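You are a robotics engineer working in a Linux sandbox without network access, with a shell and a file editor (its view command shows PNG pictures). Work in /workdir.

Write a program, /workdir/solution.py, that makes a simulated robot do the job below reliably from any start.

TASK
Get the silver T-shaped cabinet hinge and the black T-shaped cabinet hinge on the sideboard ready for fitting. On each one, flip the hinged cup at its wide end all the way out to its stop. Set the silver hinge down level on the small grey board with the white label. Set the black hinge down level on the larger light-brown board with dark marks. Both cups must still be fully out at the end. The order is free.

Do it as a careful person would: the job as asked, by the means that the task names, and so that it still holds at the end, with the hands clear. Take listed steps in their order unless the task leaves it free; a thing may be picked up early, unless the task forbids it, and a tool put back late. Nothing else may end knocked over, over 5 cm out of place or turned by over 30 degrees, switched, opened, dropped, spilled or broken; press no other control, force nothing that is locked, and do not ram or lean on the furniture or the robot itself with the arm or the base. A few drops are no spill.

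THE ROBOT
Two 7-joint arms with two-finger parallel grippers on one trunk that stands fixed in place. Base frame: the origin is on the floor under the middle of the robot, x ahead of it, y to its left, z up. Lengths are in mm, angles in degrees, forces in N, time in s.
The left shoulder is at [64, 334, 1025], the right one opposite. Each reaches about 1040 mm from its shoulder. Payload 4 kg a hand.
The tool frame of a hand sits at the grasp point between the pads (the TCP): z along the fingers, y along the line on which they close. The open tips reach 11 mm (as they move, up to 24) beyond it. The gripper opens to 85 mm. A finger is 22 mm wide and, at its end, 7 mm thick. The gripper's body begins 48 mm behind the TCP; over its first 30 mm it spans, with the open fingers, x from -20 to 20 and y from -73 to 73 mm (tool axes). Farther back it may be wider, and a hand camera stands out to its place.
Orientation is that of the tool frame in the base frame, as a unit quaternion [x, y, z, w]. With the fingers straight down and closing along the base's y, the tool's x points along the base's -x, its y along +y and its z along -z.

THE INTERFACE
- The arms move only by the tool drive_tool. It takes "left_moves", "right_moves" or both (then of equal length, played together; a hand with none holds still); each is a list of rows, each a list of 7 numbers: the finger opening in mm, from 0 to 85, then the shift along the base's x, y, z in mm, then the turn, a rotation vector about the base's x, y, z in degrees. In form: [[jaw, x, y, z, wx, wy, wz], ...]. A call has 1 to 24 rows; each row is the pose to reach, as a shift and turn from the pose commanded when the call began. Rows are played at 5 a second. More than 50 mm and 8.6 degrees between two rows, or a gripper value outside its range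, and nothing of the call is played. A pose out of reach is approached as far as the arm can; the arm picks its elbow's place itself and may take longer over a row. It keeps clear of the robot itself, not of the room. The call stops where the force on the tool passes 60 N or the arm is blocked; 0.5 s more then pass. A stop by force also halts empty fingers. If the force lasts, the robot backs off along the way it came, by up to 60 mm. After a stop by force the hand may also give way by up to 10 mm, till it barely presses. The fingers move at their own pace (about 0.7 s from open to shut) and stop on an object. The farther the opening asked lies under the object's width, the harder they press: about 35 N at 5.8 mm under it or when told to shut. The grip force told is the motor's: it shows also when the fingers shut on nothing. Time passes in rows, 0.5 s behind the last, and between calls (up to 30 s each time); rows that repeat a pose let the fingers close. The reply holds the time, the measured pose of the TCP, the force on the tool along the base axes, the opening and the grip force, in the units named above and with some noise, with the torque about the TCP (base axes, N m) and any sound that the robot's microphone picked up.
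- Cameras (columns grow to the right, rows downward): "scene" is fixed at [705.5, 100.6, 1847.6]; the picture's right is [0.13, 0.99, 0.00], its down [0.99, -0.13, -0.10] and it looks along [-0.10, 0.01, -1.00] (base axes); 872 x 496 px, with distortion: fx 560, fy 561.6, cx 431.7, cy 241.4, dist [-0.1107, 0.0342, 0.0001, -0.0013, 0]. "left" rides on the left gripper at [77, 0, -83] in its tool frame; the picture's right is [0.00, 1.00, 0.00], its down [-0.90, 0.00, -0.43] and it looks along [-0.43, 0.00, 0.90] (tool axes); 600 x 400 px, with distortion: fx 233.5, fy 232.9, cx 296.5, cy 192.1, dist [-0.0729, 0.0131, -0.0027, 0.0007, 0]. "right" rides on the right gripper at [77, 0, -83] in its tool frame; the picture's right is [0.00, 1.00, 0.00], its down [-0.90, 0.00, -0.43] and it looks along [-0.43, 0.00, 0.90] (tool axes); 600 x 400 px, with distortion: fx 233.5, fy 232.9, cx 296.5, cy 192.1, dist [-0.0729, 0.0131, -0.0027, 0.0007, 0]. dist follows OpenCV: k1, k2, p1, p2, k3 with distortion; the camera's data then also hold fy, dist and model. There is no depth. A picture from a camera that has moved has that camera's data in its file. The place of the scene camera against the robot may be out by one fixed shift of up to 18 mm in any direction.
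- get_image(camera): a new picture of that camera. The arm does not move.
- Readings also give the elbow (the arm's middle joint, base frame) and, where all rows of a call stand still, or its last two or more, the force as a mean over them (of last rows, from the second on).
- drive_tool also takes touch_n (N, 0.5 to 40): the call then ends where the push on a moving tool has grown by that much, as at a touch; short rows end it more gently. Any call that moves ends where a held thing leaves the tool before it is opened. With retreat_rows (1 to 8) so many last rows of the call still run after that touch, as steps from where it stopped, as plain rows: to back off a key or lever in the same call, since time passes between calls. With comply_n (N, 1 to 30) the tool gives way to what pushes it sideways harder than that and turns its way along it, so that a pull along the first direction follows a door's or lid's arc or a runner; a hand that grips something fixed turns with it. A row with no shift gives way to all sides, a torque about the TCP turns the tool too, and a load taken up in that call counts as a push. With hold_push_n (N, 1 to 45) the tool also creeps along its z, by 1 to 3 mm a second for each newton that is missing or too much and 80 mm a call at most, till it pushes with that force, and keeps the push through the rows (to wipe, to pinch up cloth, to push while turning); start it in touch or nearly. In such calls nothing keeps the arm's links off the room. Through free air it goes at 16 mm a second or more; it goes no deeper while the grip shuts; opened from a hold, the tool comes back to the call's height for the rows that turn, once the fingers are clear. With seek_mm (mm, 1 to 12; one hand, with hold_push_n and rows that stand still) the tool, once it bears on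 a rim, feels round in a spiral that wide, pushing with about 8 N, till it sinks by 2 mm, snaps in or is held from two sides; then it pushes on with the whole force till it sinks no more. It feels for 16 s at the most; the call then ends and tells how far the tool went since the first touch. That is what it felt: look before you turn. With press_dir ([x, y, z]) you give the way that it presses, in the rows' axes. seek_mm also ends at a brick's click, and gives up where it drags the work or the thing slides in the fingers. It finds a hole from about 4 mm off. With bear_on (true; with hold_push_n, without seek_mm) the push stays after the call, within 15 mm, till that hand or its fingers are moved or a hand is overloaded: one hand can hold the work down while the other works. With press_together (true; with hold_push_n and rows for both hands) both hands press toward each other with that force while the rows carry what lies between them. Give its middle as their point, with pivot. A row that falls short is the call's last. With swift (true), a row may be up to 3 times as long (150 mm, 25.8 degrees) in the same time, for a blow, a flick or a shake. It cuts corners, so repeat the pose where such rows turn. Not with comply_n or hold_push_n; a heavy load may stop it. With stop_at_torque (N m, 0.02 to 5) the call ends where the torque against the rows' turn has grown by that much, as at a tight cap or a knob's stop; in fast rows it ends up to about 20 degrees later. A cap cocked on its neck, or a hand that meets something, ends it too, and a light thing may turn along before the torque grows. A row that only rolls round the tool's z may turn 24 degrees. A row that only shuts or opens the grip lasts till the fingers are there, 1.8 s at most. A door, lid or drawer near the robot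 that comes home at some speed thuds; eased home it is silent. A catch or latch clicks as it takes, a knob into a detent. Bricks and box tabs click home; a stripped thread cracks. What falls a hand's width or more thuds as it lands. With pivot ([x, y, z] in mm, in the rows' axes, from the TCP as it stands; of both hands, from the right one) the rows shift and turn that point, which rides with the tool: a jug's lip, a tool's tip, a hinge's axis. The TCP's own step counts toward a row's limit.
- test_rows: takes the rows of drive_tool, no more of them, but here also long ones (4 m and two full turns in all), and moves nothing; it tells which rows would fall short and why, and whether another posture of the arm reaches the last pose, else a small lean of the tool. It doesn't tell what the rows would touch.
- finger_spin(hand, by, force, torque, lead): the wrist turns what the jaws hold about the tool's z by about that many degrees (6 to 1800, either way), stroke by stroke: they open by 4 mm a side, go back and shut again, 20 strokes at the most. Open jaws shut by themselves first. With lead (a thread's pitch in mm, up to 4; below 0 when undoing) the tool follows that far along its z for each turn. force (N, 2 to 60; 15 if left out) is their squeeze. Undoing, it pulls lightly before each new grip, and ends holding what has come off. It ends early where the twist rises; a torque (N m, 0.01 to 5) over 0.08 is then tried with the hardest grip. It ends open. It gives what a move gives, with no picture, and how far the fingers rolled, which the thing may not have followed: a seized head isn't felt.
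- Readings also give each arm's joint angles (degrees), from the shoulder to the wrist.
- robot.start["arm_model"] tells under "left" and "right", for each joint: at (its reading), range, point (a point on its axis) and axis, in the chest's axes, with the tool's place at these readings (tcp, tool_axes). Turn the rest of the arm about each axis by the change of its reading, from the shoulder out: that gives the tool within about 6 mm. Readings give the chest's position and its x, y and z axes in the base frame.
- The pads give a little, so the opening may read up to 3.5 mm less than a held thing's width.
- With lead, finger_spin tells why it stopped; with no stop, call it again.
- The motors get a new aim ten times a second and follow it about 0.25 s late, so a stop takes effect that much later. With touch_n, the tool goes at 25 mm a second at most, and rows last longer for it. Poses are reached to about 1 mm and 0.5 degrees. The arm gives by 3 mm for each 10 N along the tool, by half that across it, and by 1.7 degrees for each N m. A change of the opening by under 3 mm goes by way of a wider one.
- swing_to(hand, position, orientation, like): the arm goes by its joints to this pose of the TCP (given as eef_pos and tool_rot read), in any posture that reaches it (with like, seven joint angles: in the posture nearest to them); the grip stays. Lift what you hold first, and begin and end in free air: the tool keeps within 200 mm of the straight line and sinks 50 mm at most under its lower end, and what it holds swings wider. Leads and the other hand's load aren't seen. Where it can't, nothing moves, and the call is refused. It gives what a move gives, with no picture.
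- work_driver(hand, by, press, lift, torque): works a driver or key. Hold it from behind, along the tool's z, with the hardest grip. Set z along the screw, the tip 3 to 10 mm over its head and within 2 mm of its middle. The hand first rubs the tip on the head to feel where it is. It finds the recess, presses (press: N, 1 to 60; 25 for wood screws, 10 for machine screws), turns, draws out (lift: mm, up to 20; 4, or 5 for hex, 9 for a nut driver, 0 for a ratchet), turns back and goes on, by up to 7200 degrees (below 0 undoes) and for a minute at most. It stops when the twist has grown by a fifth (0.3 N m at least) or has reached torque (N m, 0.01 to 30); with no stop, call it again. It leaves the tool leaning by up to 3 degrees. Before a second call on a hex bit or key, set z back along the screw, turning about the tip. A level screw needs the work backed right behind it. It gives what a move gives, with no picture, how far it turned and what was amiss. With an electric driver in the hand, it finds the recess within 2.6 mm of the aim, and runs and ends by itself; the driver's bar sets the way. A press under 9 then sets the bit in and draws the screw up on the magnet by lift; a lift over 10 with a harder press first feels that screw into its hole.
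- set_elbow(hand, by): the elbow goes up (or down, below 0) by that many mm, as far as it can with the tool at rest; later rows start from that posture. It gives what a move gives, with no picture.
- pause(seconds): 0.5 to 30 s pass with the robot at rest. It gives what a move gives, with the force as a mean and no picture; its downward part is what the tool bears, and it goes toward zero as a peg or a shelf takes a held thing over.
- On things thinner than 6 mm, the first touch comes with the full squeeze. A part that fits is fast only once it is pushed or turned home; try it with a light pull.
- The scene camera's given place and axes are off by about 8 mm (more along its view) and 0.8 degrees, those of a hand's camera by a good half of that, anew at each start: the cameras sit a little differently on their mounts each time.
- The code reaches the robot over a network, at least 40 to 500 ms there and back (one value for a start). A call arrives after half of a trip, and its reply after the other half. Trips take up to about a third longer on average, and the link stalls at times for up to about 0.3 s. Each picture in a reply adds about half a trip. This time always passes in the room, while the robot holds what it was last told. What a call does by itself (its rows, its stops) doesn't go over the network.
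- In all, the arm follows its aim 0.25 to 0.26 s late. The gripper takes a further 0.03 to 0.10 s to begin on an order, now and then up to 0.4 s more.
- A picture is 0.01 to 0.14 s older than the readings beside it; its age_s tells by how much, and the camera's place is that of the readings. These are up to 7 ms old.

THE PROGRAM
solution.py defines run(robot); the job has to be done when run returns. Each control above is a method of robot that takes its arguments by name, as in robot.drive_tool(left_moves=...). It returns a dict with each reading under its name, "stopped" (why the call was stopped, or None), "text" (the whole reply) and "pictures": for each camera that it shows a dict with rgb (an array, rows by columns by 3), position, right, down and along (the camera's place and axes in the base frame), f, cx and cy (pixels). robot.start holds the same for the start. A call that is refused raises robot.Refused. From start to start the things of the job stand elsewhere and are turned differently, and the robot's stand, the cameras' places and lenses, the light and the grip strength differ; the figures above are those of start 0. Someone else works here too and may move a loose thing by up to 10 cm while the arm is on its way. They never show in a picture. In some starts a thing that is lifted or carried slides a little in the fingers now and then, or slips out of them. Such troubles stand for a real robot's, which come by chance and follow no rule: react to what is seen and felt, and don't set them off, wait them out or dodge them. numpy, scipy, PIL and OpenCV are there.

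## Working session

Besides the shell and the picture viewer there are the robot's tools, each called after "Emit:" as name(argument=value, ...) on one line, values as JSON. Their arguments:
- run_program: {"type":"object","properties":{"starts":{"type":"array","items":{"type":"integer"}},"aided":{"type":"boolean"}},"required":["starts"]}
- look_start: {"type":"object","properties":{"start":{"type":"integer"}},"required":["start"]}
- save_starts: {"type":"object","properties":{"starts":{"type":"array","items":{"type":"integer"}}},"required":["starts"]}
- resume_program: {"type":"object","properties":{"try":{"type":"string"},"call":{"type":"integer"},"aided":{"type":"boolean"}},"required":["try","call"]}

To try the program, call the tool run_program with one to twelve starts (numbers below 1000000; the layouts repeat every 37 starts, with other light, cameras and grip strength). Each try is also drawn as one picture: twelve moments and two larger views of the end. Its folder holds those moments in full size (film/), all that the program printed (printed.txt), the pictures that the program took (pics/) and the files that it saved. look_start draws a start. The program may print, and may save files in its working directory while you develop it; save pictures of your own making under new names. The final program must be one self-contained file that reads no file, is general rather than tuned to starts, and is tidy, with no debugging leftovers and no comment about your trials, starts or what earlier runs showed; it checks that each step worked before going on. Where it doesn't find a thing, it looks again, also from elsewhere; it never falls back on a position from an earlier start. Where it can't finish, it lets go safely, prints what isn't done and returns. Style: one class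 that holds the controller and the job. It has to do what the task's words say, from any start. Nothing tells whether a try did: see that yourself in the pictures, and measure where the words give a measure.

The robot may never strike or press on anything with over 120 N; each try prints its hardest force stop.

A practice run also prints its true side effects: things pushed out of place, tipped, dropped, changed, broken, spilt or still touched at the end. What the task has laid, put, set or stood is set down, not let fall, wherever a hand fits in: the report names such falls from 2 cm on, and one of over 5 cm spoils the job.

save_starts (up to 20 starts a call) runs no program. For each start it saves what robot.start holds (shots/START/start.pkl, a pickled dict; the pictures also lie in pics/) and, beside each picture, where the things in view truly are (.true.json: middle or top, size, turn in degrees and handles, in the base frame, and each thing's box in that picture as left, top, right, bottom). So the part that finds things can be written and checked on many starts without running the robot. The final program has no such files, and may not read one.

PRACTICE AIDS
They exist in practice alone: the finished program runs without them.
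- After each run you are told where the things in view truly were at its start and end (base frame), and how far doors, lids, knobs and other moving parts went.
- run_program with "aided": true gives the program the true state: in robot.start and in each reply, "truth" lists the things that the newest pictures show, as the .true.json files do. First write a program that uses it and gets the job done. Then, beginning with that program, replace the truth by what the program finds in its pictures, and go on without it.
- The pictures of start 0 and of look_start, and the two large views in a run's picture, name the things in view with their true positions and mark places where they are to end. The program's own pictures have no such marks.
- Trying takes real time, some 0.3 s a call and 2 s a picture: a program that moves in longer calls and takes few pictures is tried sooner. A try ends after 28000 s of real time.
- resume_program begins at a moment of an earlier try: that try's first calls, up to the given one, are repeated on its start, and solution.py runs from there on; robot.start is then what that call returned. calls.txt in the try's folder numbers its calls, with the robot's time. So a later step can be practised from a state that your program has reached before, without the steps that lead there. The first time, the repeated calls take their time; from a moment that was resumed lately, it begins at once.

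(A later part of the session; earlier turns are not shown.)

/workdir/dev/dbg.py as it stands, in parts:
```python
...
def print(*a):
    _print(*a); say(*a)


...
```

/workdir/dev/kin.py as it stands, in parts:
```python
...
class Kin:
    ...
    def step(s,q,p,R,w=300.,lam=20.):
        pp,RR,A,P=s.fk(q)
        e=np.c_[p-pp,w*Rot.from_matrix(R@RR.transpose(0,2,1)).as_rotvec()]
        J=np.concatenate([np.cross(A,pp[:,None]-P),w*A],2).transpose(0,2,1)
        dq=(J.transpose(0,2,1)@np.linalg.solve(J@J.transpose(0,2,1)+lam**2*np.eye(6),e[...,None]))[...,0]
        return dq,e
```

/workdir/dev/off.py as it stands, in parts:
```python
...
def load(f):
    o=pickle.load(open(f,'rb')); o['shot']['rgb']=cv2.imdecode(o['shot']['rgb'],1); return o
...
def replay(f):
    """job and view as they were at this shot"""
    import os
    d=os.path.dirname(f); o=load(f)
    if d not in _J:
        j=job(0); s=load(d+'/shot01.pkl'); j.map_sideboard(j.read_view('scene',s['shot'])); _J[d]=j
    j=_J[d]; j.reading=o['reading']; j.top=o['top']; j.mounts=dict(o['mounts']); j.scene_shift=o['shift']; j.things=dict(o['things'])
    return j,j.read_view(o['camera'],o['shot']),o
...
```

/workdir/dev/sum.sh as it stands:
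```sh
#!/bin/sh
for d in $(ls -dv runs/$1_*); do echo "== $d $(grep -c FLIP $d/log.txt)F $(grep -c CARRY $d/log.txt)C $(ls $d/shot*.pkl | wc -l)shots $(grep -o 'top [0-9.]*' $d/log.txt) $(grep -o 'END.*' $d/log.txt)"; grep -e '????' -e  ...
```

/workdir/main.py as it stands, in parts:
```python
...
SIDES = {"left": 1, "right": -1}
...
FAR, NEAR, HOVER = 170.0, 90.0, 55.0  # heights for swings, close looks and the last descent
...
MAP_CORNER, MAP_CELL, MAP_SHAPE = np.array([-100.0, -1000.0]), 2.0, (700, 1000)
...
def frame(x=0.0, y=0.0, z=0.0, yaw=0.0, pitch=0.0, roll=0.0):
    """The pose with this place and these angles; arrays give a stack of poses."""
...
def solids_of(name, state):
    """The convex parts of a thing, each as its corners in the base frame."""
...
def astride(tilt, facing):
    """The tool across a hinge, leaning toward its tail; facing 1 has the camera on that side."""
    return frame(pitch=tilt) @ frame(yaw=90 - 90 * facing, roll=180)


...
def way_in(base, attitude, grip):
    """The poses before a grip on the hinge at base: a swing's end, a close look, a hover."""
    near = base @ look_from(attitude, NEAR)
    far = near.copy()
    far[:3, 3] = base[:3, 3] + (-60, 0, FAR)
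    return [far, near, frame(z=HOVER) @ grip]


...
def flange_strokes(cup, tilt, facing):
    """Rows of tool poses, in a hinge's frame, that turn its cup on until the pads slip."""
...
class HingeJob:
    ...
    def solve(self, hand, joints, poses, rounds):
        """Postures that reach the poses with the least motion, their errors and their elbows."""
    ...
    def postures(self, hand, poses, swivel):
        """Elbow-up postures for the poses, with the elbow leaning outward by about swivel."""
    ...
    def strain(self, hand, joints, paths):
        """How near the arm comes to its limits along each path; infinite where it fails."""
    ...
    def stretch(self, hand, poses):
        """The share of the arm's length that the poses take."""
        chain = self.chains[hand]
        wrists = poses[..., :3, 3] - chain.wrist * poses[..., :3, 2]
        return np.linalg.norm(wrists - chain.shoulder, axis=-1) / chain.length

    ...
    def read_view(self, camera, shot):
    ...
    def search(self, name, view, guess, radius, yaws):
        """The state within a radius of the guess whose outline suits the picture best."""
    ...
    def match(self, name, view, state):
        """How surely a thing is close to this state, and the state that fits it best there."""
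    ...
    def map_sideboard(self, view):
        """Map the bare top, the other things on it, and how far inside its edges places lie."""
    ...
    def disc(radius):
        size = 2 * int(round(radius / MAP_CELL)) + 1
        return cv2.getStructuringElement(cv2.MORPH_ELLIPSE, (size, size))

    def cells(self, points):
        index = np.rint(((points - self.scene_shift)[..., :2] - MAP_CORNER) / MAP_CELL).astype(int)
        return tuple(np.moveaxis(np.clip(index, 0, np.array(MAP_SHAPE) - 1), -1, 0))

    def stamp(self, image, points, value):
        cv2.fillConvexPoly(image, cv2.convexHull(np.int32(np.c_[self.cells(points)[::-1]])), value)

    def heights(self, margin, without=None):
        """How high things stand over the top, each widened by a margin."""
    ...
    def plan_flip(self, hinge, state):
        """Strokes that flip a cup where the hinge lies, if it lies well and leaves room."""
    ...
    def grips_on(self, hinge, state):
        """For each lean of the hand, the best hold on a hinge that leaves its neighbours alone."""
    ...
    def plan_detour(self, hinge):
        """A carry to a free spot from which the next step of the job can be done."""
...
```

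Emit:
run_program(starts=[41,42,43,44,45,46,47,55], aided=true)

```text
start 41: the program ran to its end; ended at 441 s after 202 calls; force stops 0; side effects: none; picture: runs/013_start41/film.png
truly, at the start (base frame, mm): cup hinge cup middle [450.0, 506.0, 927.0], turned to -0.0 degrees (shut 0.0, open 100.0); cup hinge middle [491.0, 473.0, 927.0], turned -38.0 degrees; board coupon middle [517.0, 372.0, 929.0], turned -165.0 degrees; cup hinge cup middle [506.0, 198.0, 927.0], turned to -0.0 degrees (shut 0.0, open 100.0); cup hinge middle [492.0, 147.0, 927.0], turned -105.0 degrees; rough beech front middle [750.0, 228.0, 930.0], turned 101.0 degrees; left case latch middle [587.0, -297.0, 934.0], turned to 100.0 degrees (shut 0.0, open 100.0)
truly, at the end (base frame, mm): cup hinge cup middle [550.0, 381.0, 962.0], turned to 100.0 degrees (shut 0.0, open 100.0); cup hinge middle [502.0, 370.0, 945.0], turned -168.0 degrees; board coupon middle [517.0, 372.0, 929.0], turned -165.0 degrees; cup hinge cup middle [725.0, 248.0, 964.0], turned to 100.0 degrees (shut 0.0, open 100.0); cup hinge middle [764.0, 217.0, 947.0], turned -39.0 degrees; rough beech front middle [750.0, 228.0, 930.0], turned 101.0 degrees
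truly, parts that move: cup hinge cup turns from 0 (shut) to 100 (open) degrees: -0 at the start, -0 to -0 on the way, -0 at the end; cup hinge cup turns from 0 (shut) to 100 (open) degrees: -0 at the start, -0 to -0 on the way, -0 at the end; left case latch turns from 0 (shut) to 100 (open) degrees: 100 at the start, 100 to 100 on the way, 100 at the end; cup hinge cup turns from 0 (shut) to 100 (open) degrees: -0 at the start, -0 to -0 on the way, -0 at the end; cup hinge cup turns from 0 (shut) to 100 (open) degrees: -0 at the start, -0 to -0 on the way, -0 at the end; cup hinge cup turns from 0 (shut) to 100 (open) degrees: -0 at the start, -0 to -0 on the way, -0 at the end; cup hinge cup turns from 0 (shut) to 100 (open) degrees: -0 at the start, -0 to -0 on the way, -0 at the end; cup hinge cup turns from 0 (shut) to 100 (open) degrees: -0 at the start, -0 to -0 on the way, -0 at the end

start 42: the program ran to its end; ended at 427 s after 187 calls; force stops 0; side effects: none; picture: runs/013_start42/film.png
truly, at the start (base frame, mm): cup hinge cup middle [511.0, 157.0, 927.0], turned to -0.0 degrees (shut 0.0, open 100.0); cup hinge middle [486.0, 110.0, 927.0], turned -118.0 degrees; board coupon middle [601.0, 103.0, 929.0], turned -156.0 degrees; cup hinge cup middle [464.0, -132.0, 927.0], turned to -0.0 degrees (shut 0.0, open 100.0); cup hinge middle [493.0, -177.0, 927.0], turned -58.0 degrees; rough beech front middle [928.0, -223.0, 930.0], turned 160.0 degrees; left case latch middle [587.0, -497.0, 934.0], turned to 100.0 degrees (shut 0.0, open 100.0)
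truly, at the end (base frame, mm): cup hinge cup middle [632.0, 115.0, 962.0], turned to 100.0 degrees (shut 0.0, open 100.0); cup hinge middle [587.0, 95.0, 945.0], turned -155.0 degrees; board coupon middle [601.0, 103.0, 929.0], turned -156.0 degrees; cup hinge cup middle [961.0, -212.0, 964.0], turned to 99.9 degrees (shut 0.0, open 100.0); cup hinge middle [914.0, -228.0, 947.0], turned -161.0 degrees; rough beech front middle [928.0, -223.0, 930.0], turned 160.0 degrees
truly, parts that move: cup hinge cup turns from 0 (shut) to 100 (open) degrees: -0 at the start, -0 to -0 on the way, -0 at the end; cup hinge cup turns from 0 (shut) to 100 (open) degrees: -0 at the start, -0 to -0 on the way, -0 at the end; left case latch turns from 0 (shut) to 100 (open) degrees: 100 at the start, 100 to 100 on the way, 100 at the end; tool case lid turns from 180 (shut) to 0 (open) degrees: -0 at the start, -0 to -0 on the way, -0 at the end; cup hinge cup turns from 0 (shut) to 100 (open) degrees: 0 at the start, 0 to 0 on the way, 0 at the end; cup hinge cup turns from 0 (shut) to 100 (open) degrees: -0 at the start, -0 to -0 on the way, -0 at the end; cup hinge cup turns from 0 (shut) to 100 (open) degrees: -0 at the start, -0 to -0 on the way, -0 at the end; cup hinge cup turns from 0 (shut) to 100 (open) degrees: -0 at the start, -0 to -0 on the way, -0 at the end

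start 43: the program ran to its end; ended at 437 s after 202 calls; force stops 0; side effects: none; picture: runs/013_start43/film.png
truly, at the start (base frame, mm): cup hinge cup middle [660.0, -64.0, 927.0], turned to -0.0 degrees (shut 0.0, open 100.0); cup hinge middle [612.0, -88.0, 927.0], turned -154.0 degrees; board coupon middle [558.0, -263.0, 929.0], turned -7.0 degrees; cup hinge cup middle [838.0, -332.0, 927.0], turned to -0.0 degrees (shut 0.0, open 100.0); cup hinge middle [797.0, -365.0, 927.0], turned -142.0 degrees; rough beech front middle [836.0, -123.0, 930.0], turned 98.0 degrees; left case latch middle [587.0, -497.0, 934.0], turned to 100.0 degrees (shut 0.0, open 100.0)
truly, at the end (base frame, mm): cup hinge cup middle [592.0, -266.0, 962.0], turned to 100.0 degrees (shut 0.0, open 100.0); cup hinge middle [543.0, -260.0, 945.0], turned 173.0 degrees; board coupon middle [558.0, -263.0, 929.0], turned -7.0 degrees; cup hinge cup middle [875.0, -126.0, 964.0], turned to 99.6 degrees (shut 0.0, open 100.0); cup hinge middle [825.0, -125.0, 947.0], turned 178.0 degrees; rough beech front middle [836.0, -123.0, 930.0], turned 98.0 degrees
truly, parts that move: cup hinge cup turns from 0 (shut) to 100 (open) degrees: -0 at the start, -0 to -0 on the way, -0 at the end; cup hinge cup turns from 0 (shut) to 100 (open) degrees: -0 at the start, -0 to -0 on the way, -0 at the end; left case latch turns from 0 (shut) to 100 (open) degrees: 100 at the start, 100 to 100 on the way, 100 at the end; right case latch turns from 0 (shut) to 100 (open) degrees: 100 at the start, 100 to 100 on the way, 100 at the end; tool case lid turns from 180 (shut) to 0 (open) degrees: -0 at the start, -0 to -0 on the way, -0 at the end; cup hinge cup turns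 from 0 (shut) to 100 (open) degrees: -0 at the start, -0 to -0 on the way, -0 at the end; cup hinge cup turns from 0 (shut) to 100 (open) degrees: -0 at the start, -0 to -0 on the way, -0 at the end; cup hinge cup turns from 0 (shut) to 100 (open) degrees: -0 at the start, -0 to -0 on the way, -0 at the end

start 44: the program ran to its end; ended at 372 s after 201 calls; force stops 0; side effects: none; picture: runs/013_start44/film.png
truly, at the start (base frame, mm): cup hinge cup middle [615.0, 246.0, 927.0], turned to -0.0 degrees (shut 0.0, open 100.0); cup hinge middle [576.0, 210.0, 927.0], turned -138.0 degrees; board coupon middle [487.0, 186.0, 929.0], turned -85.0 degrees; cup hinge cup middle [755.0, 161.0, 927.0], turned to -0.0 degrees (shut 0.0, open 100.0); cup hinge middle [791.0, 122.0, 927.0], turned -47.0 degrees; rough beech front middle [789.0, -118.0, 930.0], turned -124.0 degrees
truly, at the end (base frame, mm): cup hinge cup middle [482.0, 221.0, 962.0], turned to 100.0 degrees (shut 0.0, open 100.0); cup hinge middle [489.0, 173.0, 945.0], turned -82.0 degrees; board coupon middle [489.0, 185.0, 929.0], turned -83.0 degrees; cup hinge cup middle [818.0, -98.0, 964.0], turned to 99.8 degrees (shut 0.0, open 100.0); cup hinge middle [778.0, -127.0, 947.0], turned -144.0 degrees; rough beech front middle [789.0, -118.0, 930.0], turned -124.0 degrees
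truly, parts that move: cup hinge cup turns from 0 (shut) to 100 (open) degrees: -0 at the start, -0 to -0 on the way, -0 at the end; cup hinge cup turns from 0 (shut) to 100 (open) degrees: -0 at the start, -0 to -0 on the way, 0 at the end; cup hinge cup turns from 0 (shut) to 100 (open) degrees: 0 at the start, 0 to 0 on the way, 0 at the end; cup hinge cup turns from 0 (shut) to 100 (open) degrees: -0 at the start, -0 to -0 on the way, -0 at the end; cup hinge cup turns from 0 (shut) to 100 (open) degrees: -0 at the start, -0 to -0 on the way, -0 at the end; cup hinge cup turns from 0 (shut) to 100 (open) degrees: 0 at the start, 0 to 0 on the way, 0 at the end; cup hinge cup turns from 0 (shut) to 100 (open) degrees: 0 at the start, 0 to 0 on the way, 0 at the end; cup hinge cup turns from 0 (shut) to 100 (open) degrees: 37 at the start, 37 to 37 on the way, 37 at the end

start 45: the program ran to its end; ended at 393 s after 189 calls; force stops 0; side effects: none; picture: runs/013_start45/film.png
truly, at the start (base frame, mm): cup hinge cup middle [553.0, 191.0, 927.0], turned to -0.0 degrees (shut 0.0, open 100.0); cup hinge middle [601.0, 169.0, 927.0], turned -25.0 degrees; board coupon middle [794.0, -147.0, 929.0], turned 125.0 degrees; cup hinge cup middle [668.0, -60.0, 927.0], turned to -0.0 degrees (shut 0.0, open 100.0); cup hinge middle [643.0, -107.0, 927.0], turned -118.0 degrees; rough beech front middle [882.0, 42.0, 930.0], turned 87.0 degrees; left case latch middle [587.0, -497.0, 934.0], turned to 100.0 degrees (shut 0.0, open 100.0)
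truly, at the end (base frame, mm): cup hinge cup middle [833.0, -155.0, 962.0], turned to 100.0 degrees (shut 0.0, open 100.0); cup hinge middle [785.0, -143.0, 945.0], turned 165.0 degrees; board coupon middle [795.0, -148.0, 929.0], turned 125.0 degrees; cup hinge cup middle [917.0, 59.0, 964.0], turned to 99.6 degrees (shut 0.0, open 100.0); cup hinge middle [873.0, 36.0, 947.0], turned -152.0 degrees; rough beech front middle [883.0, 42.0, 930.0], turned 87.0 degrees
truly, parts that move: cup hinge cup turns from 0 (shut) to 100 (open) degrees: -0 at the start, -0 to -0 on the way, -0 at the end; cup hinge cup turns from 0 (shut) to 100 (open) degrees: -0 at the start, -0 to -0 on the way, -0 at the end; left case latch turns from 0 (shut) to 100 (open) degrees: 100 at the start, 100 to 100 on the way, 100 at the end; cup hinge cup turns from 0 (shut) to 100 (open) degrees: -0 at the start, -0 to -0 on the way, -0 at the end; cup hinge cup turns from 0 (shut) to 100 (open) degrees: -0 at the start, -0 to -0 on the way, -0 at the end; cup hinge cup turns from 0 (shut) to 100 (open) degrees: -0 at the start, -0 to -0 on the way, -0 at the end; cup hinge cup turns from 0 (shut) to 100 (open) degrees: -0 at the start, -0 to -0 on the way, -0 at the end; cup hinge cup turns from 0 (shut) to 100 (open) degrees: 0 at the start, 0 to 0 on the way, -0 at the end

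start 46: the program ran to its end; ended at 379 s after 188 calls; force stops 0; side effects: none; picture: runs/013_start46/film.png
truly, at the start (base frame, mm): cup hinge cup middle [481.0, 254.0, 927.0], turned to -0.0 degrees (shut 0.0, open 100.0); cup hinge middle [485.0, 201.0, 927.0], turned -85.0 degrees; board coupon middle [530.0, -25.0, 929.0], turned -124.0 degrees; cup hinge cup middle [632.0, 37.0, 927.0], turned to -0.0 degrees (shut 0.0, open 100.0); cup hinge middle [629.0, -16.0, 927.0], turned -93.0 degrees; rough beech front middle [792.0, 117.0, 930.0], turned 38.0 degrees
truly, at the end (base frame, mm): cup hinge cup middle [513.0, -59.0, 962.0], turned to 100.0 degrees (shut 0.0, open 100.0); cup hinge middle [540.0, -18.0, 945.0], turned 56.0 degrees; board coupon middle [530.0, -25.0, 929.0], turned -124.0 degrees; cup hinge cup middle [758.0, 129.0, 964.0], turned to 99.8 degrees (shut 0.0, open 100.0); cup hinge middle [804.0, 111.0, 947.0], turned -21.0 degrees; rough beech front middle [792.0, 117.0, 930.0], turned 38.0 degrees
truly, parts that move: cup hinge cup turns from 0 (shut) to 100 (open) degrees: -0 at the start, -0 to -0 on the way, -0 at the end; cup hinge cup turns from 0 (shut) to 100 (open) degrees: -0 at the start, -0 to -0 on the way, -0 at the end; cup hinge cup turns from 0 (shut) to 100 (open) degrees: -0 at the start, -0 to -0 on the way, -0 at the end; cup hinge cup turns from 0 (shut) to 100 (open) degrees: 36.4 at the start, 36.4 to 36.4 on the way, 36.4 at the end; cup hinge cup turns from 0 (shut) to 100 (open) degrees: 36.5 at the start, 36.5 to 36.5 on the way, 36.5 at the end; cup hinge cup turns from 0 (shut) to 100 (open) degrees: 72 at the start, 72 to 72 on the way, 72 at the end; cup hinge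 cup turns from 0 (shut) to 100 (open) degrees: 72 at the start, 72 to 72 on the way, 72 at the end; cup hinge cup turns from 0 (shut) to 100 (open) degrees: 72 at the start, 72 to 72 on the way, 72 at the end

start 47: the program ran to its end; ended at 253 s after 119 calls; force stops 0; side effects: cup of cup hinge was not taken as far as it goes; picture: runs/013_start47/film.png
truly, at the start (base frame, mm): cup hinge cup middle [232.0, 564.0, 927.0], turned to -0.0 degrees (shut 0.0, open 100.0); cup hinge middle [280.0, 587.0, 927.0], turned 25.0 degrees; board coupon middle [372.0, 524.0, 929.0], turned 83.0 degrees; cup hinge cup middle [543.0, 381.0, 927.0], turned to -0.0 degrees (shut 0.0, open 100.0); cup hinge middle [592.0, 401.0, 927.0], turned 23.0 degrees; rough beech front middle [664.0, 736.0, 930.0], turned -45.0 degrees; left case latch middle [731.0, 99.0, 934.0], turned to 100.0 degrees (shut 0.0, open 100.0)
truly, at the end (base frame, mm): cup hinge cup middle [368.0, 492.0, 962.0], turned to 100.0 degrees (shut 0.0, open 100.0); cup hinge middle [372.0, 541.0, 945.0], turned 84.0 degrees; board coupon middle [372.0, 524.0, 929.0], turned 83.0 degrees; cup hinge cup middle [543.0, 381.0, 927.0], turned to -0.0 degrees (shut 0.0, open 100.0); cup hinge middle [592.0, 401.0, 927.0], turned 23.0 degrees; rough beech front middle [664.0, 736.0, 930.0], turned -45.0 degrees
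truly, parts that move: cup hinge cup turns from 0 (shut) to 100 (open) degrees: -0 at the start, -0 to -0 on the way, -0 at the end; cup hinge cup turns from 0 (shut) to 100 (open) degrees: -0 at the start, -0 to -0 on the way, -0 at the end; left case latch turns from 0 (shut) to 100 (open) degrees: 100 at the start, 100 to 100 on the way, 100 at the end; cup hinge cup turns from 0 (shut) to 100 (open) degrees: 0.1 at the start, 0.1 to 0.1 on the way, 0.1 at the end; cup hinge cup turns from 0 (shut) to 100 (open) degrees: 36.7 at the start, 36.7 to 36.7 on the way, 36.7 at the end; cup hinge cup turns from 0 (shut) to 100 (open) degrees: 36.7 at the start, 36.7 to 36.7 on the way, 36.7 at the end; cup hinge cup turns from 0 (shut) to 100 (open) degrees: 73.6 at the start, 73.6 to 73.6 on the way, 73.6 at the end; cup hinge cup turns from 0 (shut) to 100 (open) degrees: 73.8 at the start, 73.8 to 73.8 on the way, 73.8 at the end
Not done: the black hinge is not seen on the brown board with its cup out.

start 55: the program ran to its end; ended at 415 s after 202 calls; force stops 0; side effects: none; picture: runs/013_start55/film.png
truly, at the start (base frame, mm): cup hinge cup middle [537.0, 309.0, 927.0], turned to -0.0 degrees (shut 0.0, open 100.0); cup hinge middle [560.0, 261.0, 927.0], turned -64.0 degrees; board coupon middle [905.0, 93.0, 929.0], turned 179.0 degrees; cup hinge cup middle [731.0, -25.0, 927.0], turned to -0.0 degrees (shut 0.0, open 100.0); cup hinge middle [767.0, -63.0, 927.0], turned -47.0 degrees; rough beech front middle [940.0, -118.0, 930.0], turned -136.0 degrees
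truly, at the end (base frame, mm): cup hinge cup middle [938.0, 92.0, 962.0], turned to 99.9 degrees (shut 0.0, open 100.0); cup hinge middle [889.0, 93.0, 945.0], turned 179.0 degrees; board coupon middle [905.0, 93.0, 929.0], turned 179.0 degrees; cup hinge cup middle [970.0, -105.0, 964.0], turned to 99.6 degrees (shut 0.0, open 100.0); cup hinge middle [925.0, -125.0, 947.0], turned -156.0 degrees; rough beech front middle [940.0, -118.0, 930.0], turned -136.0 degrees
truly, parts that move: cup hinge cup turns from 0 (shut) to 100 (open) degrees: -0 at the start, -0 to -0 on the way, -0 at the end; cup hinge cup turns from 0 (shut) to 100 (open) degrees: -0 at the start, -0 to -0 on the way, -0 at the end; left case latch turns from 0 (shut) to 100 (open) degrees: 100 at the start, 100 to 100 on the way, 100 at the end; cup hinge cup turns from 0 (shut) to 100 (open) degrees: 0 at the start, 0 to 0 on the way, 0 at the end; cup hinge cup turns from 0 (shut) to 100 (open) degrees: 36.7 at the start, 36.7 to 36.7 on the way, 36.7 at the end; cup hinge cup turns from 0 (shut) to 100 (open) degrees: 36.7 at the start, 36.7 to 36.7 on the way, 36.7 at the end; cup hinge cup turns from 0 (shut) to 100 (open) degrees: 75.3 at the start, 75.3 to 75.3 on the way, 75.3 at the end; cup hinge cup turns from 0 (shut) to 100 (open) degrees: 75.3 at the start, 75.3 to 75.3 on the way, 75.3 at the end
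```

```bash
cd /workdir; cut -c1-190 runs/013_start47/log.txt; sh dev/sum.sh 013 150 | grep -v "DROP at\|TILT"
```

```text
[  16.5 #3]   shot1 grey board: [363.  512.3 920.   83.1   0. ] 0.06 v1.0 wide 1.00 v1.0  err [-12.7   7.5   0. ] 0.1 cup 0
[  16.5 #3]   shot1 brown board: [657.9 723.5 920.  135.    0. ] 0.17 v1.0 wide 1.00 v1.0  err [  4.5 -13.2   0. ] 0.0 cup 0
[  16.5 #3]   shot1 silver hinge: [255.8 570.1 920.   25.2   0. ] 0.05 v1.0 wide 1.00 v1.0  err [-16.1  -5.1   0. ] 0.2 cup 0
[  16.5 #3]   shot1 black hinge: [573.4 383.6 920.   23.    0. ] 0.00 v1.0 wide 0.98 v1.0  err [-10.9  -8.7   0. ] -0.0 cup 0
[  42.8 #7]   shot2 grey board: [371.1 516.6 920.   83.3   0. ] 1.00 v1.0   err [-7.5  0.   0. ] 0.3 cup 0 ???? true [372. 524. 920.  83.   0.   0.   0.]
[  42.8 #7]   shot2 black hinge: [579.2 398.  920.   23.4   0. ] 0.48 v1.0 wide 0.98 v0.9  err [0.1 2.3 0. ] 0.4 cup 0
[  51.8 #11]   shot3 brown board: [663.8 735.9 920.5 135.1   0. ] 0.59 v1.0 wide 1.00 v1.0  err [-0.1 -0.2  0.5] 0.1 cup 0
[  57.7 #15]   shot4 silver hinge: [267.7 581.  920.1  25.6   0. ] 0.54 v1.0 wide 1.00 v1.0  err [-0.6 -0.2  0.1] 0.6 cup 0
[  67.3 #19]   shot5 black hinge: [581.  397.2 920.1  23.1   0. ] 0.98 v1.0   err [1.4 0.8 0.1] 0.1 cup 0
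[  67.3 #19] top 920.1 shift [ 8.3 12.2  0. ] {'left': array([-1.4,  2.9,  4.7,  0.1,  0.5, -0.6])}
[  67.3 #19] FLIP silver hinge left -10 1 [-53.8   3.6   0.9  95.5   4.8  89.6  28.7]
[  73.2 #24]   shot6 silver hinge: [268.8 581.8 920.1  25.4   0. ] 0.93 v1.0   err [ 0.7 -0.   0.1] 0.4 cup 0
[ 100.6 #41]   shot7 silver hinge: [272.7 582.7 920.1  24.1 100. ] 0.66 v1.0 wide 0.96 v1.0  err [0.9 0.6 0.1] 0.1 cup 0
[ 100.6 #41] CARRY silver hinge left to [372.  524.3 938.1  83.3] tilt -0 fac 1 gap 42 cost 0 turn 59 [-39.5  -2.8  18.6 101.1   0.9  81.6  33.9]
[ 113.6 #47]   shot8 silver hinge: [271.9 582.2 920.1  23.6 100. ] 0.94 v1.0   err [-0.   0.5  0.1] -0.4 cup 0
[ 119.9 #50]     grasp True 17.1 26.9 off [0.2 1.2 0. ] None
[ 125.6 #53]     DROP at margin -35 [301.7 565.1 955.9  41.5] 0.1
[ 131.4 #59]   shot9 silver hinge: [314.6 570.  920.1  46.  100. ] 0.55 v1.0 wide 0.97 v1.0  err [0.1 0.5 0.1] 0.0 cup 1
[ 131.4 #59] CARRY silver hinge left to [372.  524.3 938.1  83.3] tilt -0 fac 1 gap 75 cost 35 turn 37 [-30.6  -0.9  20.3  99.3   0.3  81.6   4.9]
[ 144.1 #65]   shot10 silver hinge: [314.8 570.4 920.1  46.2 100. ] 0.94 v1.0   err [0.4 0.6 0.1] 0.2 cup 1
[ 155.5 #71]   shot11 grey board: [372.  524.1 920.1  83.3   0. ] 1.00 v0.9   err [0.1 0.  0.1] 0.3 cup 0
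[ 160.1 #73]     set down: off [ 0.4 -0.3  0. ] [0.2, 0.1, -0.3] 62.2 stopped in row 12
[ 164.8 #78]   shot12 grey board: [371.7 524.  920.1  83.3   0. ] 1.00 v0.8   err [-0.   0.3  0.1] 0.3 cup 0
[ 164.8 #78]   shot12 silver hinge: [371.4 526.1 938.1  83.8 100. ] 0.90 v1.0   err [0.1 0.2 0.1] -0.2 cup 1
[ 164.8 #78] FLIP silver hinge left -20 1 [-38.5   0.8  -0.3  94.3   0.   84.9 -45.6]
[ 170.9 #84]   shot13 silver hinge: [371.2 526.2 938.1  83.6 100. ] 0.90 v1.0   err [0.1 0.5 0.1] -0.4 cup 1
[ 184.8 #93]   shot14 silver hinge: [371.4 527.7 938.1  84.  100. ] 0.92 v1.0   err [-0.3 -0.7  0.1] -0.0 cup 0
[ 201.2 #98]   shot15 silver hinge: [370.9 528.3 938.1  84.1  93.9] 0.87 v1.0   err [ 0.2 -0.2  0.1] 0.1 cup -6
[ 205.9 #102]   shot16 black hinge: [580.6 396.9 920.1  23.2   0. ] 0.98 v1.0   err [0.9 0.7 0.1] 0.2 cup 0
[ 221.8 #106]   shot17 silver hinge: [370.8 527.9 938.1  84.3  94.8] 0.86 v1.0   err [-0.2 -0.2  0.1] 0.3 cup -5
[ 226.6 #110]   shot18 black hinge: [580.4 396.8 920.1  23.2   0. ] 1.00 v1.0   err [0.6 0.6 0.1] 0.2 cup 0
[ 242.7 #114]   shot19 silver hinge: [370.8 527.6 938.1  84.3  94.5] 0.88 v1.0   err [-0.5 -0.2  0.1] 0.3 cup -6
[ 247.5 #118]   shot20 black hinge: [580.3 397.  920.1  23.1   0. ] 0.99 v1.0   err [0.7 0.8 0.1] 0.1 cup 0
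Not done: the black hinge is not seen on the brown board with its cup out.
[ 253.1 #119] END real 455 cpu 94
== runs/013_start41 4F 5C 28shots top 920.9 END real 674 cpu 111
== runs/013_start42 3F 5C 26shots top 920.1 END real 632 cpu 71
== runs/013_start43 3F 6C 27shots top 919.1 END real 657 cpu 88
== runs/013_start44 4F 5C 28shots top 920.8 END real 580 cpu 75
[  37.6 #4]     swing left True [ 440.9  191.6 1090. ] joints off 36 21.6s
[  45.9 #11]   shot3 grey board: [489.5 171.5 920.   95.2   0. ] 0.41 v1.0 wide 0.74 v1.0  err [14.7  1.2  0. ] 0.2 cup 0 ???? true [487. 186. 920. -8
[  85.6 #31]     grasp False 0.1 35.2 off [-0.4 -0.   2. ] None
[ 174.3 #83]   shot13 grey board: [488.2 168.5 920.8  95.2   0. ] 0.65 v0.9 wide 0.54 v1.0  err [17.5 -0.3  0.8] 0.2 cup 0 ???? true [487. 186. 920. -
== runs/013_start45 2F 6C 26shots top 920.8 END real 622 cpu 94
== runs/013_start46 3F 5C 27shots top 921.1 END real 606 cpu 96
[ 125.0 #55]     grasp False 0.0 22.3 off [-1.   1.1  0.3] None
[ 130.6 #60]   shot10 silver hinge: None 0.19 v1.0 wide 0.56 v1.0  ???? true [524.2 235.  920.   -9.    0.    0.  100. ]
== runs/013_start47 2F 2C 20shots top 920.1 END real 455 cpu 94
[  42.8 #7]   shot2 grey board: [371.1 516.6 920.   83.3   0. ] 1.00 v1.0   err [-7.5  0.   0. ] 0.3 cup 0 ???? true [372. 524. 920.  83.   0.   0.   
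Not done: the black hinge is not seen on the brown board with its cup out.
== runs/013_start55 2F 7C 27shots top 919.0 END real 624 cpu 75
[ 152.5 #61]   shot9 silver hinge: [835.1 119.3 928.  -35.3 -18.6   9.7  83.9] 0.92 v1.0   err [10.1  0.8 -4. ] -0.3 cup -16 ???? true [826.4 124.5 93
   !! #71 drive_tool t=172.2 stopped in row 10 (left hand): the held thing left the tool; the comma []
[ 194.9 #83]   shot12 silver hinge: [843.9 110.1 930.9 -14.9 -25.4  -0.  100. ] 0.87 v1.0   err [ 4.6 -0.2 -6.1] 1.1 cup 0 ???? true [839.5 111.6 937.
   !! #168 drive_tool t=358.6 stopped in row 1 (right hand): the held thing left the tool; the comma []
```

```bash
cd /workdir && cat > dev/t18.py <<'E'
from dev.off import *
d=sys.argv[1]; 
o1=load(d+'/shot01.pkl'); j=job(int(sys.argv[2])); v=j.read_view('scene',o1['shot']); j.map_sideboard(v)
o=load(d+'/shot%s.pkl'%sys.argv[3]); j.things=dict(load(d+'/shot02.pkl')['things'])
known = np.zeros(MAP_SHAPE, np.uint8)
for name, state in j.things.items(): j.stamp(known, np.vstack(solids_of(name, state)), 1)
j.clutter[cv2.dilate(known, j.disc(16)) > 0] = 0
j.clutter = cv2.morphologyEx(j.clutter, cv2.MORPH_OPEN, j.disc(4))
j.things=dict(o['things']); j.top=o['top']; j.scene_shift=o['shift']; j.reading=o['reading']
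h=j.heights(0); im=np.dstack([j.bare*120,(j.inland>0)*80,np.clip(h*5,0,255)]).astype(np.uint8)
a=cv2.resize(im,None,fx=0.872,fy=0.872); cv2.imwrite('v.png',np.vstack([o1['shot']['rgb'][...,::-1],a]))
n='black hinge'; print(j.things[n], j.inland[j.cells(j.things[n][:3])]); print(j.plan_flip(n,j.things[n]) is None, len(j.grips_on(n,j.things[n])), j.plan_detour(n) is None)
E
OMP_NUM_THREADS=1 python3 -m dev.t18 runs/013_start47 10 16; OMP_NUM_THREADS=1 python3 -m dev.show w.png 013_start44:3:g 013_start44:13:g; grep -n "grey" runs/013_start44/log.txt | cut -c1-150
```

```text
[581.04 397.22 920.07  23.12   0.     0.     0.  ] 245.19397
True 11 True
1:[  16.0 #3]   shot1 grey board: [498.8 169.7 920.   94.6   0. ] 0.33 v1.0 wide 1.00 v1.0  err [17.2 10.4  0. ] -0.4 cup 0
6:[  45.9 #11]   shot3 grey board: [489.5 171.5 920.   95.2   0. ] 0.41 v1.0 wide 0.74 v1.0  err [14.7  1.2  0. ] 0.2 cup 0 ???? true [487. 186. 920. 
25:[ 174.3 #83]   shot13 grey board: [488.2 168.5 920.8  95.2   0. ] 0.65 v0.9 wide 0.54 v1.0  err [17.5 -0.3  0.8] 0.2 cup 0 ???? true [487. 186. 920
27:[ 185.1 #89]   shot14 grey board: [487.7 185.1 920.8  97.    0. ] 0.67 v0.8 wide 0.96 v0.6  err [-0.1 -0.3  0.8] 0.0 cup 0
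29:[ 197.3 #97]   shot15 grey board: [487.5 185.1 920.8  97.2   0. ] 0.98 v0.8   err [-0.2 -0.5  0.8] 0.2 cup 0
```

View /workdir/v.png

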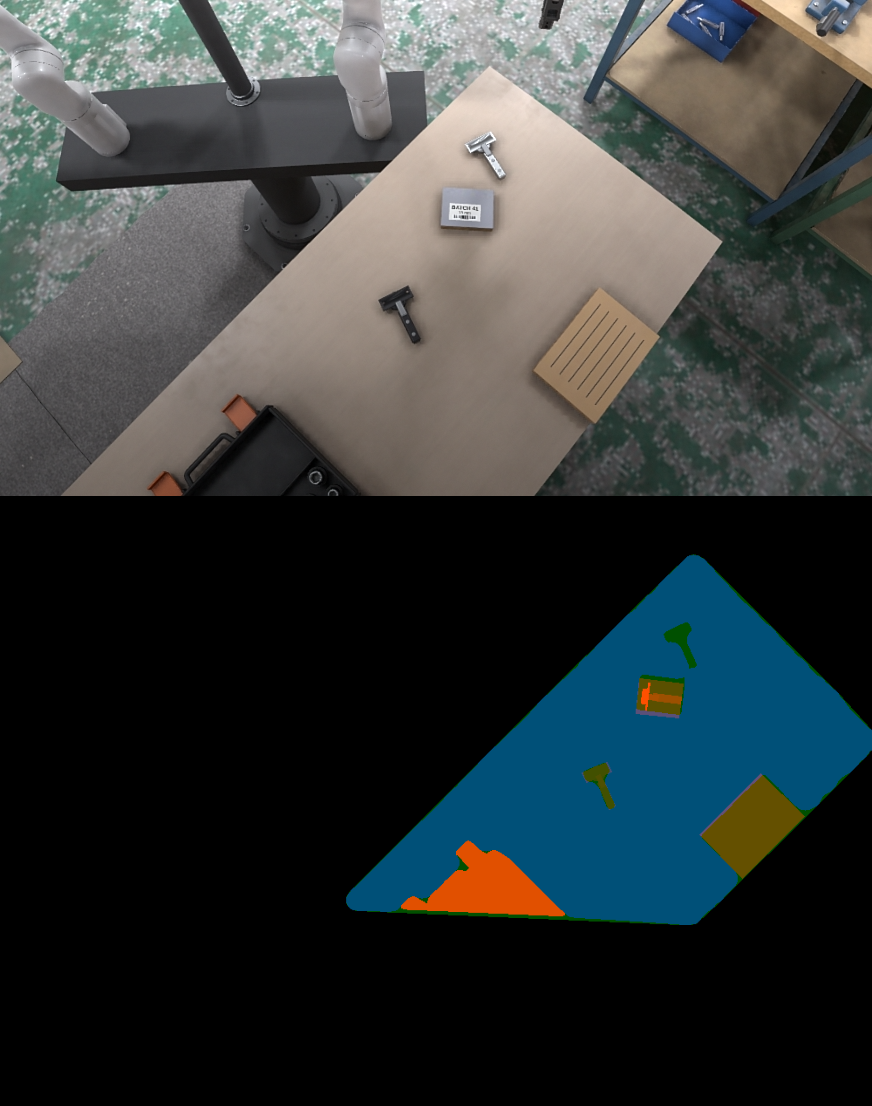

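View /workdir/w.png

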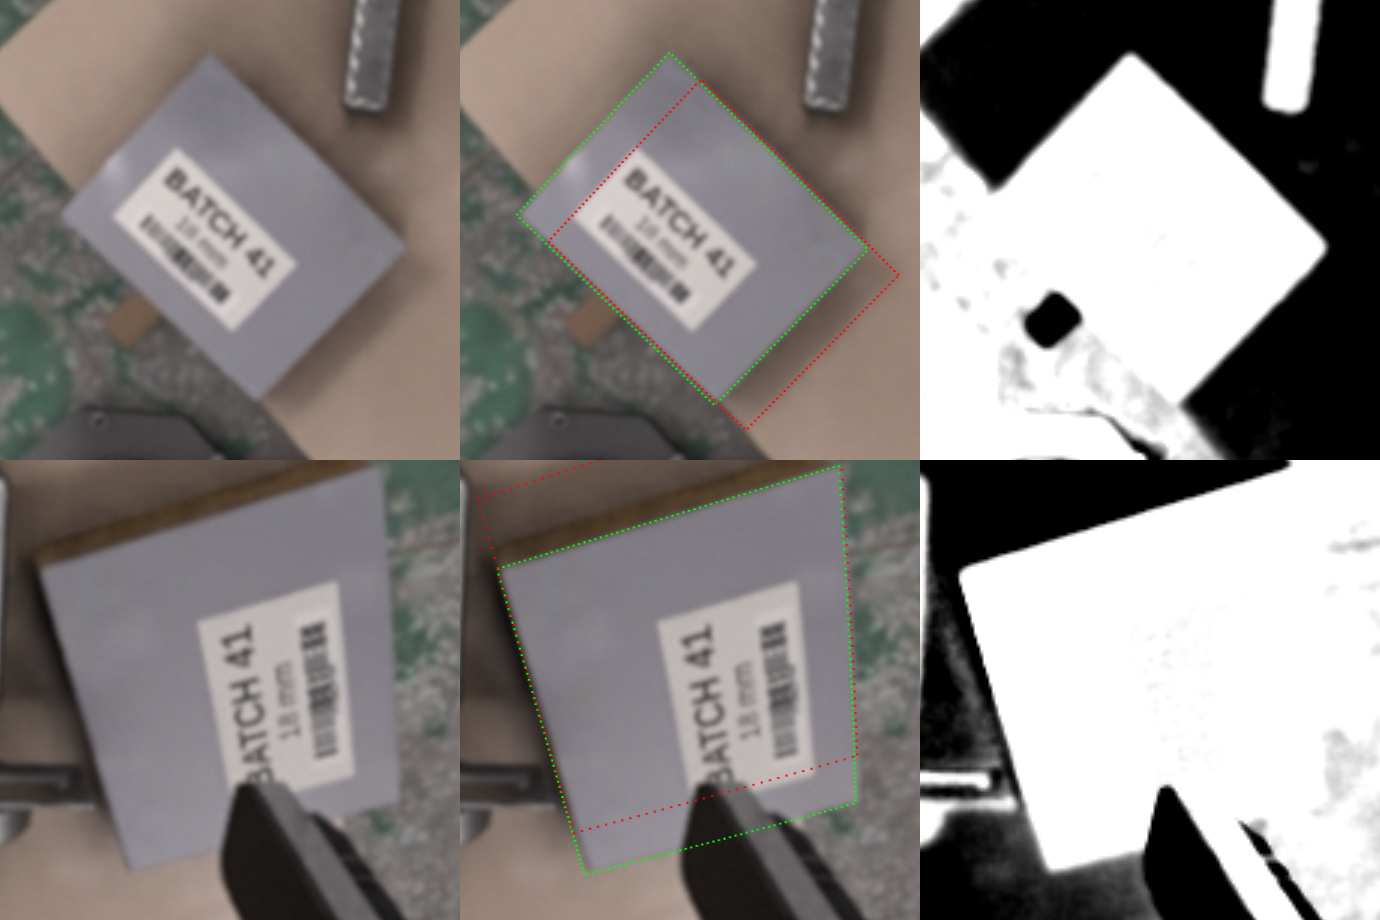

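```bash
cd /workdir && cat >> dev/t18.py <<'E'
ch=j.choose
def choose(options,fits=lambda o:True):
    r=ch(options,fits); 
    if options:
        P=np.array([o.path for o in options]); s=[]
        for hand in SIDES:
            st=j.stretch(hand,P).max(1); s.append((round(st.min(),2),int(np.isfinite(j.strain(hand,j.postures(hand,P[:,0],0),P)).sum())))
    print('  choose',len(options),options and options[0].step.__name__,options and options[0].path[-3][:3,3],options and s,r is not None); return r
j.choose=choose
j.plan_flip(n,j.things[n]); j.plan_detour(n)
print({h:(c.shoulder,c.at) for h,c in j.chains.items()})
E
OMP_NUM_THREADS=1 python3 -m dev.t18 runs/013_start47 10 16; grep "FLIP\|CARRY" runs/010_start10/log.txt | cut -c1-200; cat > dev/t19.py <<'E'
from dev.off import *
j,v,o=replay('runs/013_start44/shot03.pkl'); n='grey board'; g=j.things[n]; print(g,o['truth'][n])
print(j.search(n,v,g,130,range(0,180,9)))
t=o['truth'][n]; print(j.search(n,v,t,15,t[3]+np.array([-4,0,4])), j.match(n,v,t), j.inland[j.cells(t[:3])])
a=j.inland; cv2.imwrite('v.png',np.vstack([load('runs/013_start44/shot01.pkl')['shot']['rgb'][...,::-1],cv2.resize(np.dstack([j.bare*120,(j.inland>0)*80,j.off_top*100]).astype(np.uint8),None,fx=0.872,fy=0.872)]))
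E
OMP_NUM_THREADS=1 python3 -m dev.t19
```

```text
[581.04 397.22 920.07  23.12   0.     0.     0.  ] 245.19397
True 11 True
  choose 8 flip [556.19 386.61 953.5 ] [(np.float64(0.77), 0), (np.float64(1.23), 0)] False
  choose 176 carry [581.18 414.2  947.36] [(np.float64(0.48), 76), (np.float64(0.98), 2)] True
  choose 8 flip [595.03 416.31 953.5 ] [(np.float64(0.78), 0), (np.float64(1.27), 0)] False
  choose 176 carry [581.32 332.19 947.36] [(np.float64(0.48), 76), (np.float64(0.98), 3)] True
  choose 8 flip [595.34 332.14 953.5 ] [(np.float64(0.78), 0), (np.float64(1.19), 0)] False
  choose 176 carry [560.7  496.22 947.36] [(np.float64(0.48), 76), (np.float64(1.01), 0)] True
  choose 8 flip [574.04 500.51 953.5 ] [(np.float64(0.78), 0), (np.float64(1.34), 0)] False
  choose 176 carry [581.16 250.19 947.36] [(np.float64(0.48), 79), (np.float64(0.98), 5)] True
  choose 8 flip [595.   247.97 953.5 ] [(np.float64(0.79), 0), (np.float64(1.11), 0)] False
  choose 176 carry [539.93 578.1  947.36] [(np.float64(0.48), 73), (np.float64(1.08), 0)] True
  choose 8 flip [552.44 584.41 953.5 ] [(np.float64(0.8), 0), (np.float64(1.42), 0)] False
  choose 176 carry [641.3  373.1  947.36] [(np.float64(0.51), 65), (np.float64(0.98), 2)] True
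  choose 8 flip [655.28 374.04 953.5 ] [(np.float64(0.85), 0), (np.float64(1.27), 0)] False
  choose 176 carry [458.17 680.73 947.36] [(np.float64(0.48), 74), (np.float64(1.16), 0)] True
  choose 8 flip [468.78 689.89 953.5 ] [(np.float64(0.78), 0), (np.float64(1.5), 0)] False
  choose 176 carry [641.06 454.87 947.36] [(np.float64(0.52), 65), (np.float64(1.02), 0)] True
  choose 8 flip [653.97 443.74 953.5 ] [(np.float64(0.87), 0), (np.float64(1.36), 0)] False
{'left': (array([  56.47,  334.12, 1024.6 ]), array([ -40.28,   -4.27,  -13.31,   83.68,   -0.99,  100.52, -153.2 ])), 'right': (array([  64.33, -333.47, 1024.6 ]), array([ 50.07,  24.69,  -0.13,  65.53,   0.05,  89.7 , 129.83]))}
[  64.8 #19] FLIP silver hinge left -10 1 [-53.7   3.7   0.9  95.4   4.8  89.7  28.7]
[  99.6 #41] CARRY silver hinge left to [372.1 524.3 937.9  83.4] tilt -0 fac 1 gap 42 cost 0 turn 59 [-59.7  -2.4  -0.4 100.7  -0.   81.7  35. ]
[ 127.7 #60] CARRY black hinge left to [520.3 352.  919.9 182.2] tilt -0 fac 1 gap 42 cost 0 turn 159 [ 11.4  22.3  31.3  72.9 -11.4  87.8  -4.7]
[ 167.8 #78] FLIP black hinge left -10 -1 [-3.9  5.1 -0.4 93.8 -0.2 71.   1.5]
[ 208.6 #101] CARRY black hinge left to [ 664.2  735.6  939.9 -184.8] tilt 30 fac -1 gap 42 cost 8 turn -7 [ -5.3  -8.2  -0.6 113.5  -2.2  44.7   4.1]
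[ 230.9 #117] CARRY black hinge left to [664.2 735.6 939.9 175.2] tilt 30 fac -1 gap 42 cost 8 turn 0 [-12.2  -8.   -1.8 113.4 -11.   46.1  21.1]
[498.82 169.74 920.    94.64   0.     0.     0.  ] [487. 186. 920. -85.   0.   0.   0.]
(np.float32(0.4394476), array([490.49, 171.4 , 920.  ,  99.  ,   0.  ,   0.  ,   0.  ]))
(np.float32(0.4952712), array([488.67, 172.67, 920.  , -85.  ,   0.  ,   0.  ,   0.  ])) (np.float64(1.0), array([488.14, 185.76, 920.  , -84.74,   0.  ,   0.  ,   0.  ])) -40.793793
```

View /workdir/v.png

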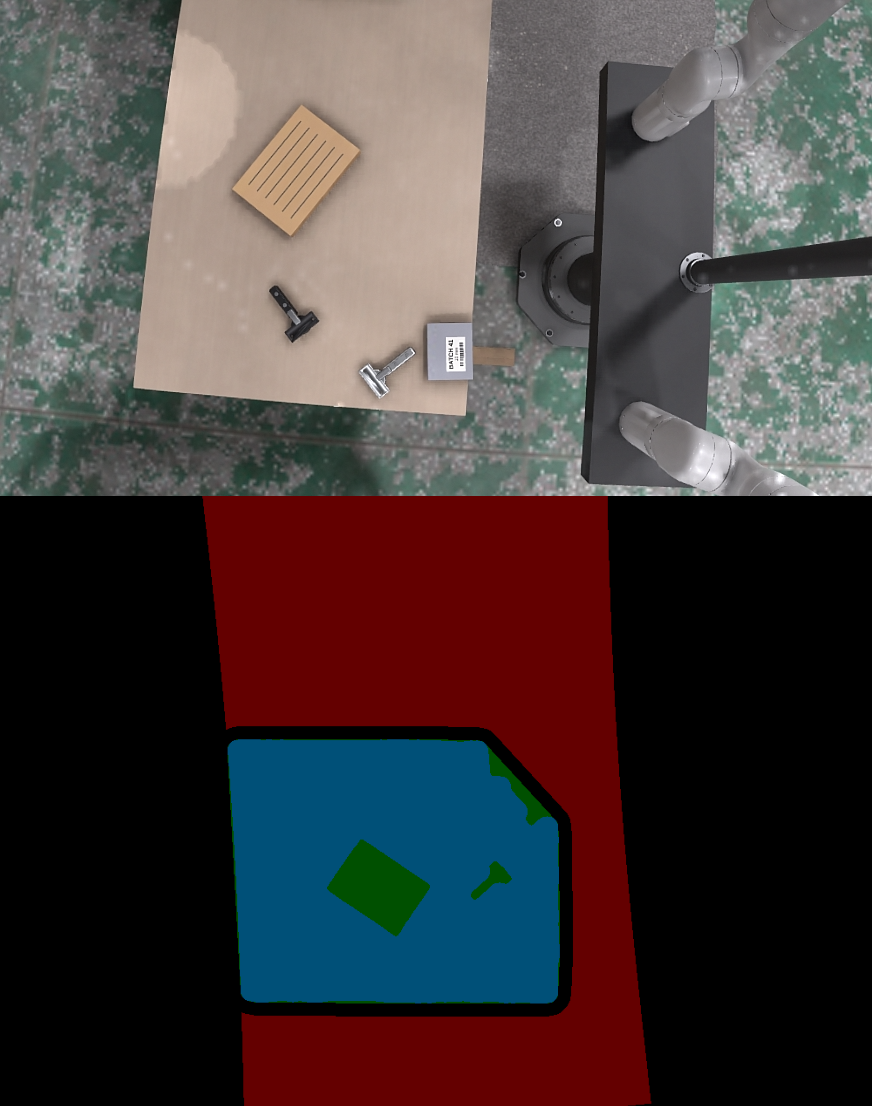

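```bash
cd /workdir && cat > dev/t20.py <<'E'
from dev.off import *
j=job(10); hand='left'; print(j.chains[hand].range.T, j.chains[hand].length)
for x in (520,560):
  base=frame(x,352,920,180)
  for tilt,facing in product((-40,-30,-20,-10,0,10),(1,-1)):
    if not max(facing * tilt, facing * (tilt + 38)) < 29: continue
    strokes=base@flange_strokes(0,tilt,facing)
    path = way_in(base, astride(tilt + 20, facing), strokes[0, 0])
    path += [*strokes[0, ::8], *strokes[-1, ::8], frame(z=HOVER - 20) @ strokes[-1, -1], path[1]]
    P=np.array([path]); q=j.postures(hand,P[:,0],0); Q=[];E=[];Z=[]
    for p in P[0]:
        q,e,el=j.solve(hand,q,p[None],4); Q.append(q[0]);E.append(e[0]);Z.append(el[0,2])
    Q=np.array(Q); print(x,tilt,facing,Q.min(0).round(),Q.max(0).round(),round(max(E),1),round(min(Z)), j.strain(hand,j.postures(hand,P[:,0],0),P))
E
OMP_NUM_THREADS=1 python3 -m dev.t20
```

```text
[[-175. -126. -175.    2. -175. -117. -175.]
 [ 175.  126.  175.  145.  175.  117.  175.]] 735.2315643629464
520 -40 1 [  -2.   27.    1.    3.   -1.   68. -177.] [  -1.   72.    3.   84.    0.  144. -177.] 6.6 1139 [inf]
520 -30 1 [  -3.   20.   -0.   32.   -0.   53. -177.] [  -1.   57.    2.   96.    0.  122. -177.] 1.8 1254 [inf]
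520 -20 1 [  -5.   12.   -1.   50.   -1.   37. -178.] [  -2.   47.    1.  107.    0.  105. -176.] 1.7 1311 [inf]
520 -20 -1 [-5. 12. -1. 50. -1. 37.  2.] [ -2.  47.   1. 107.   0. 105.   4.] 1.7 1311 [12.56]
520 -10 1 [  -6.    5.   -3.   65.   -3.   20. -178.] [  -2.   39.    1.  117.    0.   89. -173.] 3.3 1353 [inf]
520 -10 -1 [-6.  5. -3. 65. -3. 20.  2.] [ -2.  39.   1. 117.   0.  89.   7.] 3.3 1353 [inf]
520 0 -1 [-12.  -2.  -9.  78. -10.   2.   2.] [ -1.  31.   3. 127.   1.  74.  14.] 10.4 1384 [inf]
520 10 -1 [-34.  -8. -28.  89.  -7. -20.   1.] [ -5.  25.  -1. 137.   2.  59.  12.] 10.7 1406 [inf]
560 -40 1 [  -3.   33.    2.  -75.   -5.  111. -181.] [  -1.   97.    5.   56.    0.  160. -177.] 43.3 973 [inf]
560 -30 1 [  -3.   25.    0.    7.   -1.   56. -177.] [  -2.   69.    2.   88.    0.  135. -177.] 10.8 1153 [inf]
560 -20 1 [  -4.   18.   -1.   33.   -1.   40. -177.] [  -2.   54.    1.   99.    0.  113. -176.] 3.9 1271 [inf]
560 -20 -1 [-4. 18. -1. 33. -1. 40.  2.] [ -2.  54.   1.  99.   0. 113.   4.] 3.9 1271 [inf]
560 -10 1 [  -5.   10.   -2.   53.   -2.   23. -178.] [  -2.   44.    1.  111.    0.   94. -175.] 4.3 1325 [inf]
560 -10 -1 [-5. 10. -2. 53. -2. 23.  2.] [ -2.  44.   1. 111.   0.  94.   5.] 4.3 1325 [inf]
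560 0 -1 [-9.  4. -6. 68. -7.  4.  2.] [ -1.  36.   2. 121.   0.  78.  10.] 8.6 1363 [inf]
560 10 -1 [-18.  -2. -16.  81.  -5. -17.   2.] [ -2.  30.   1. 130.   0.  62.   9.] 12.0 1390 [inf]
```

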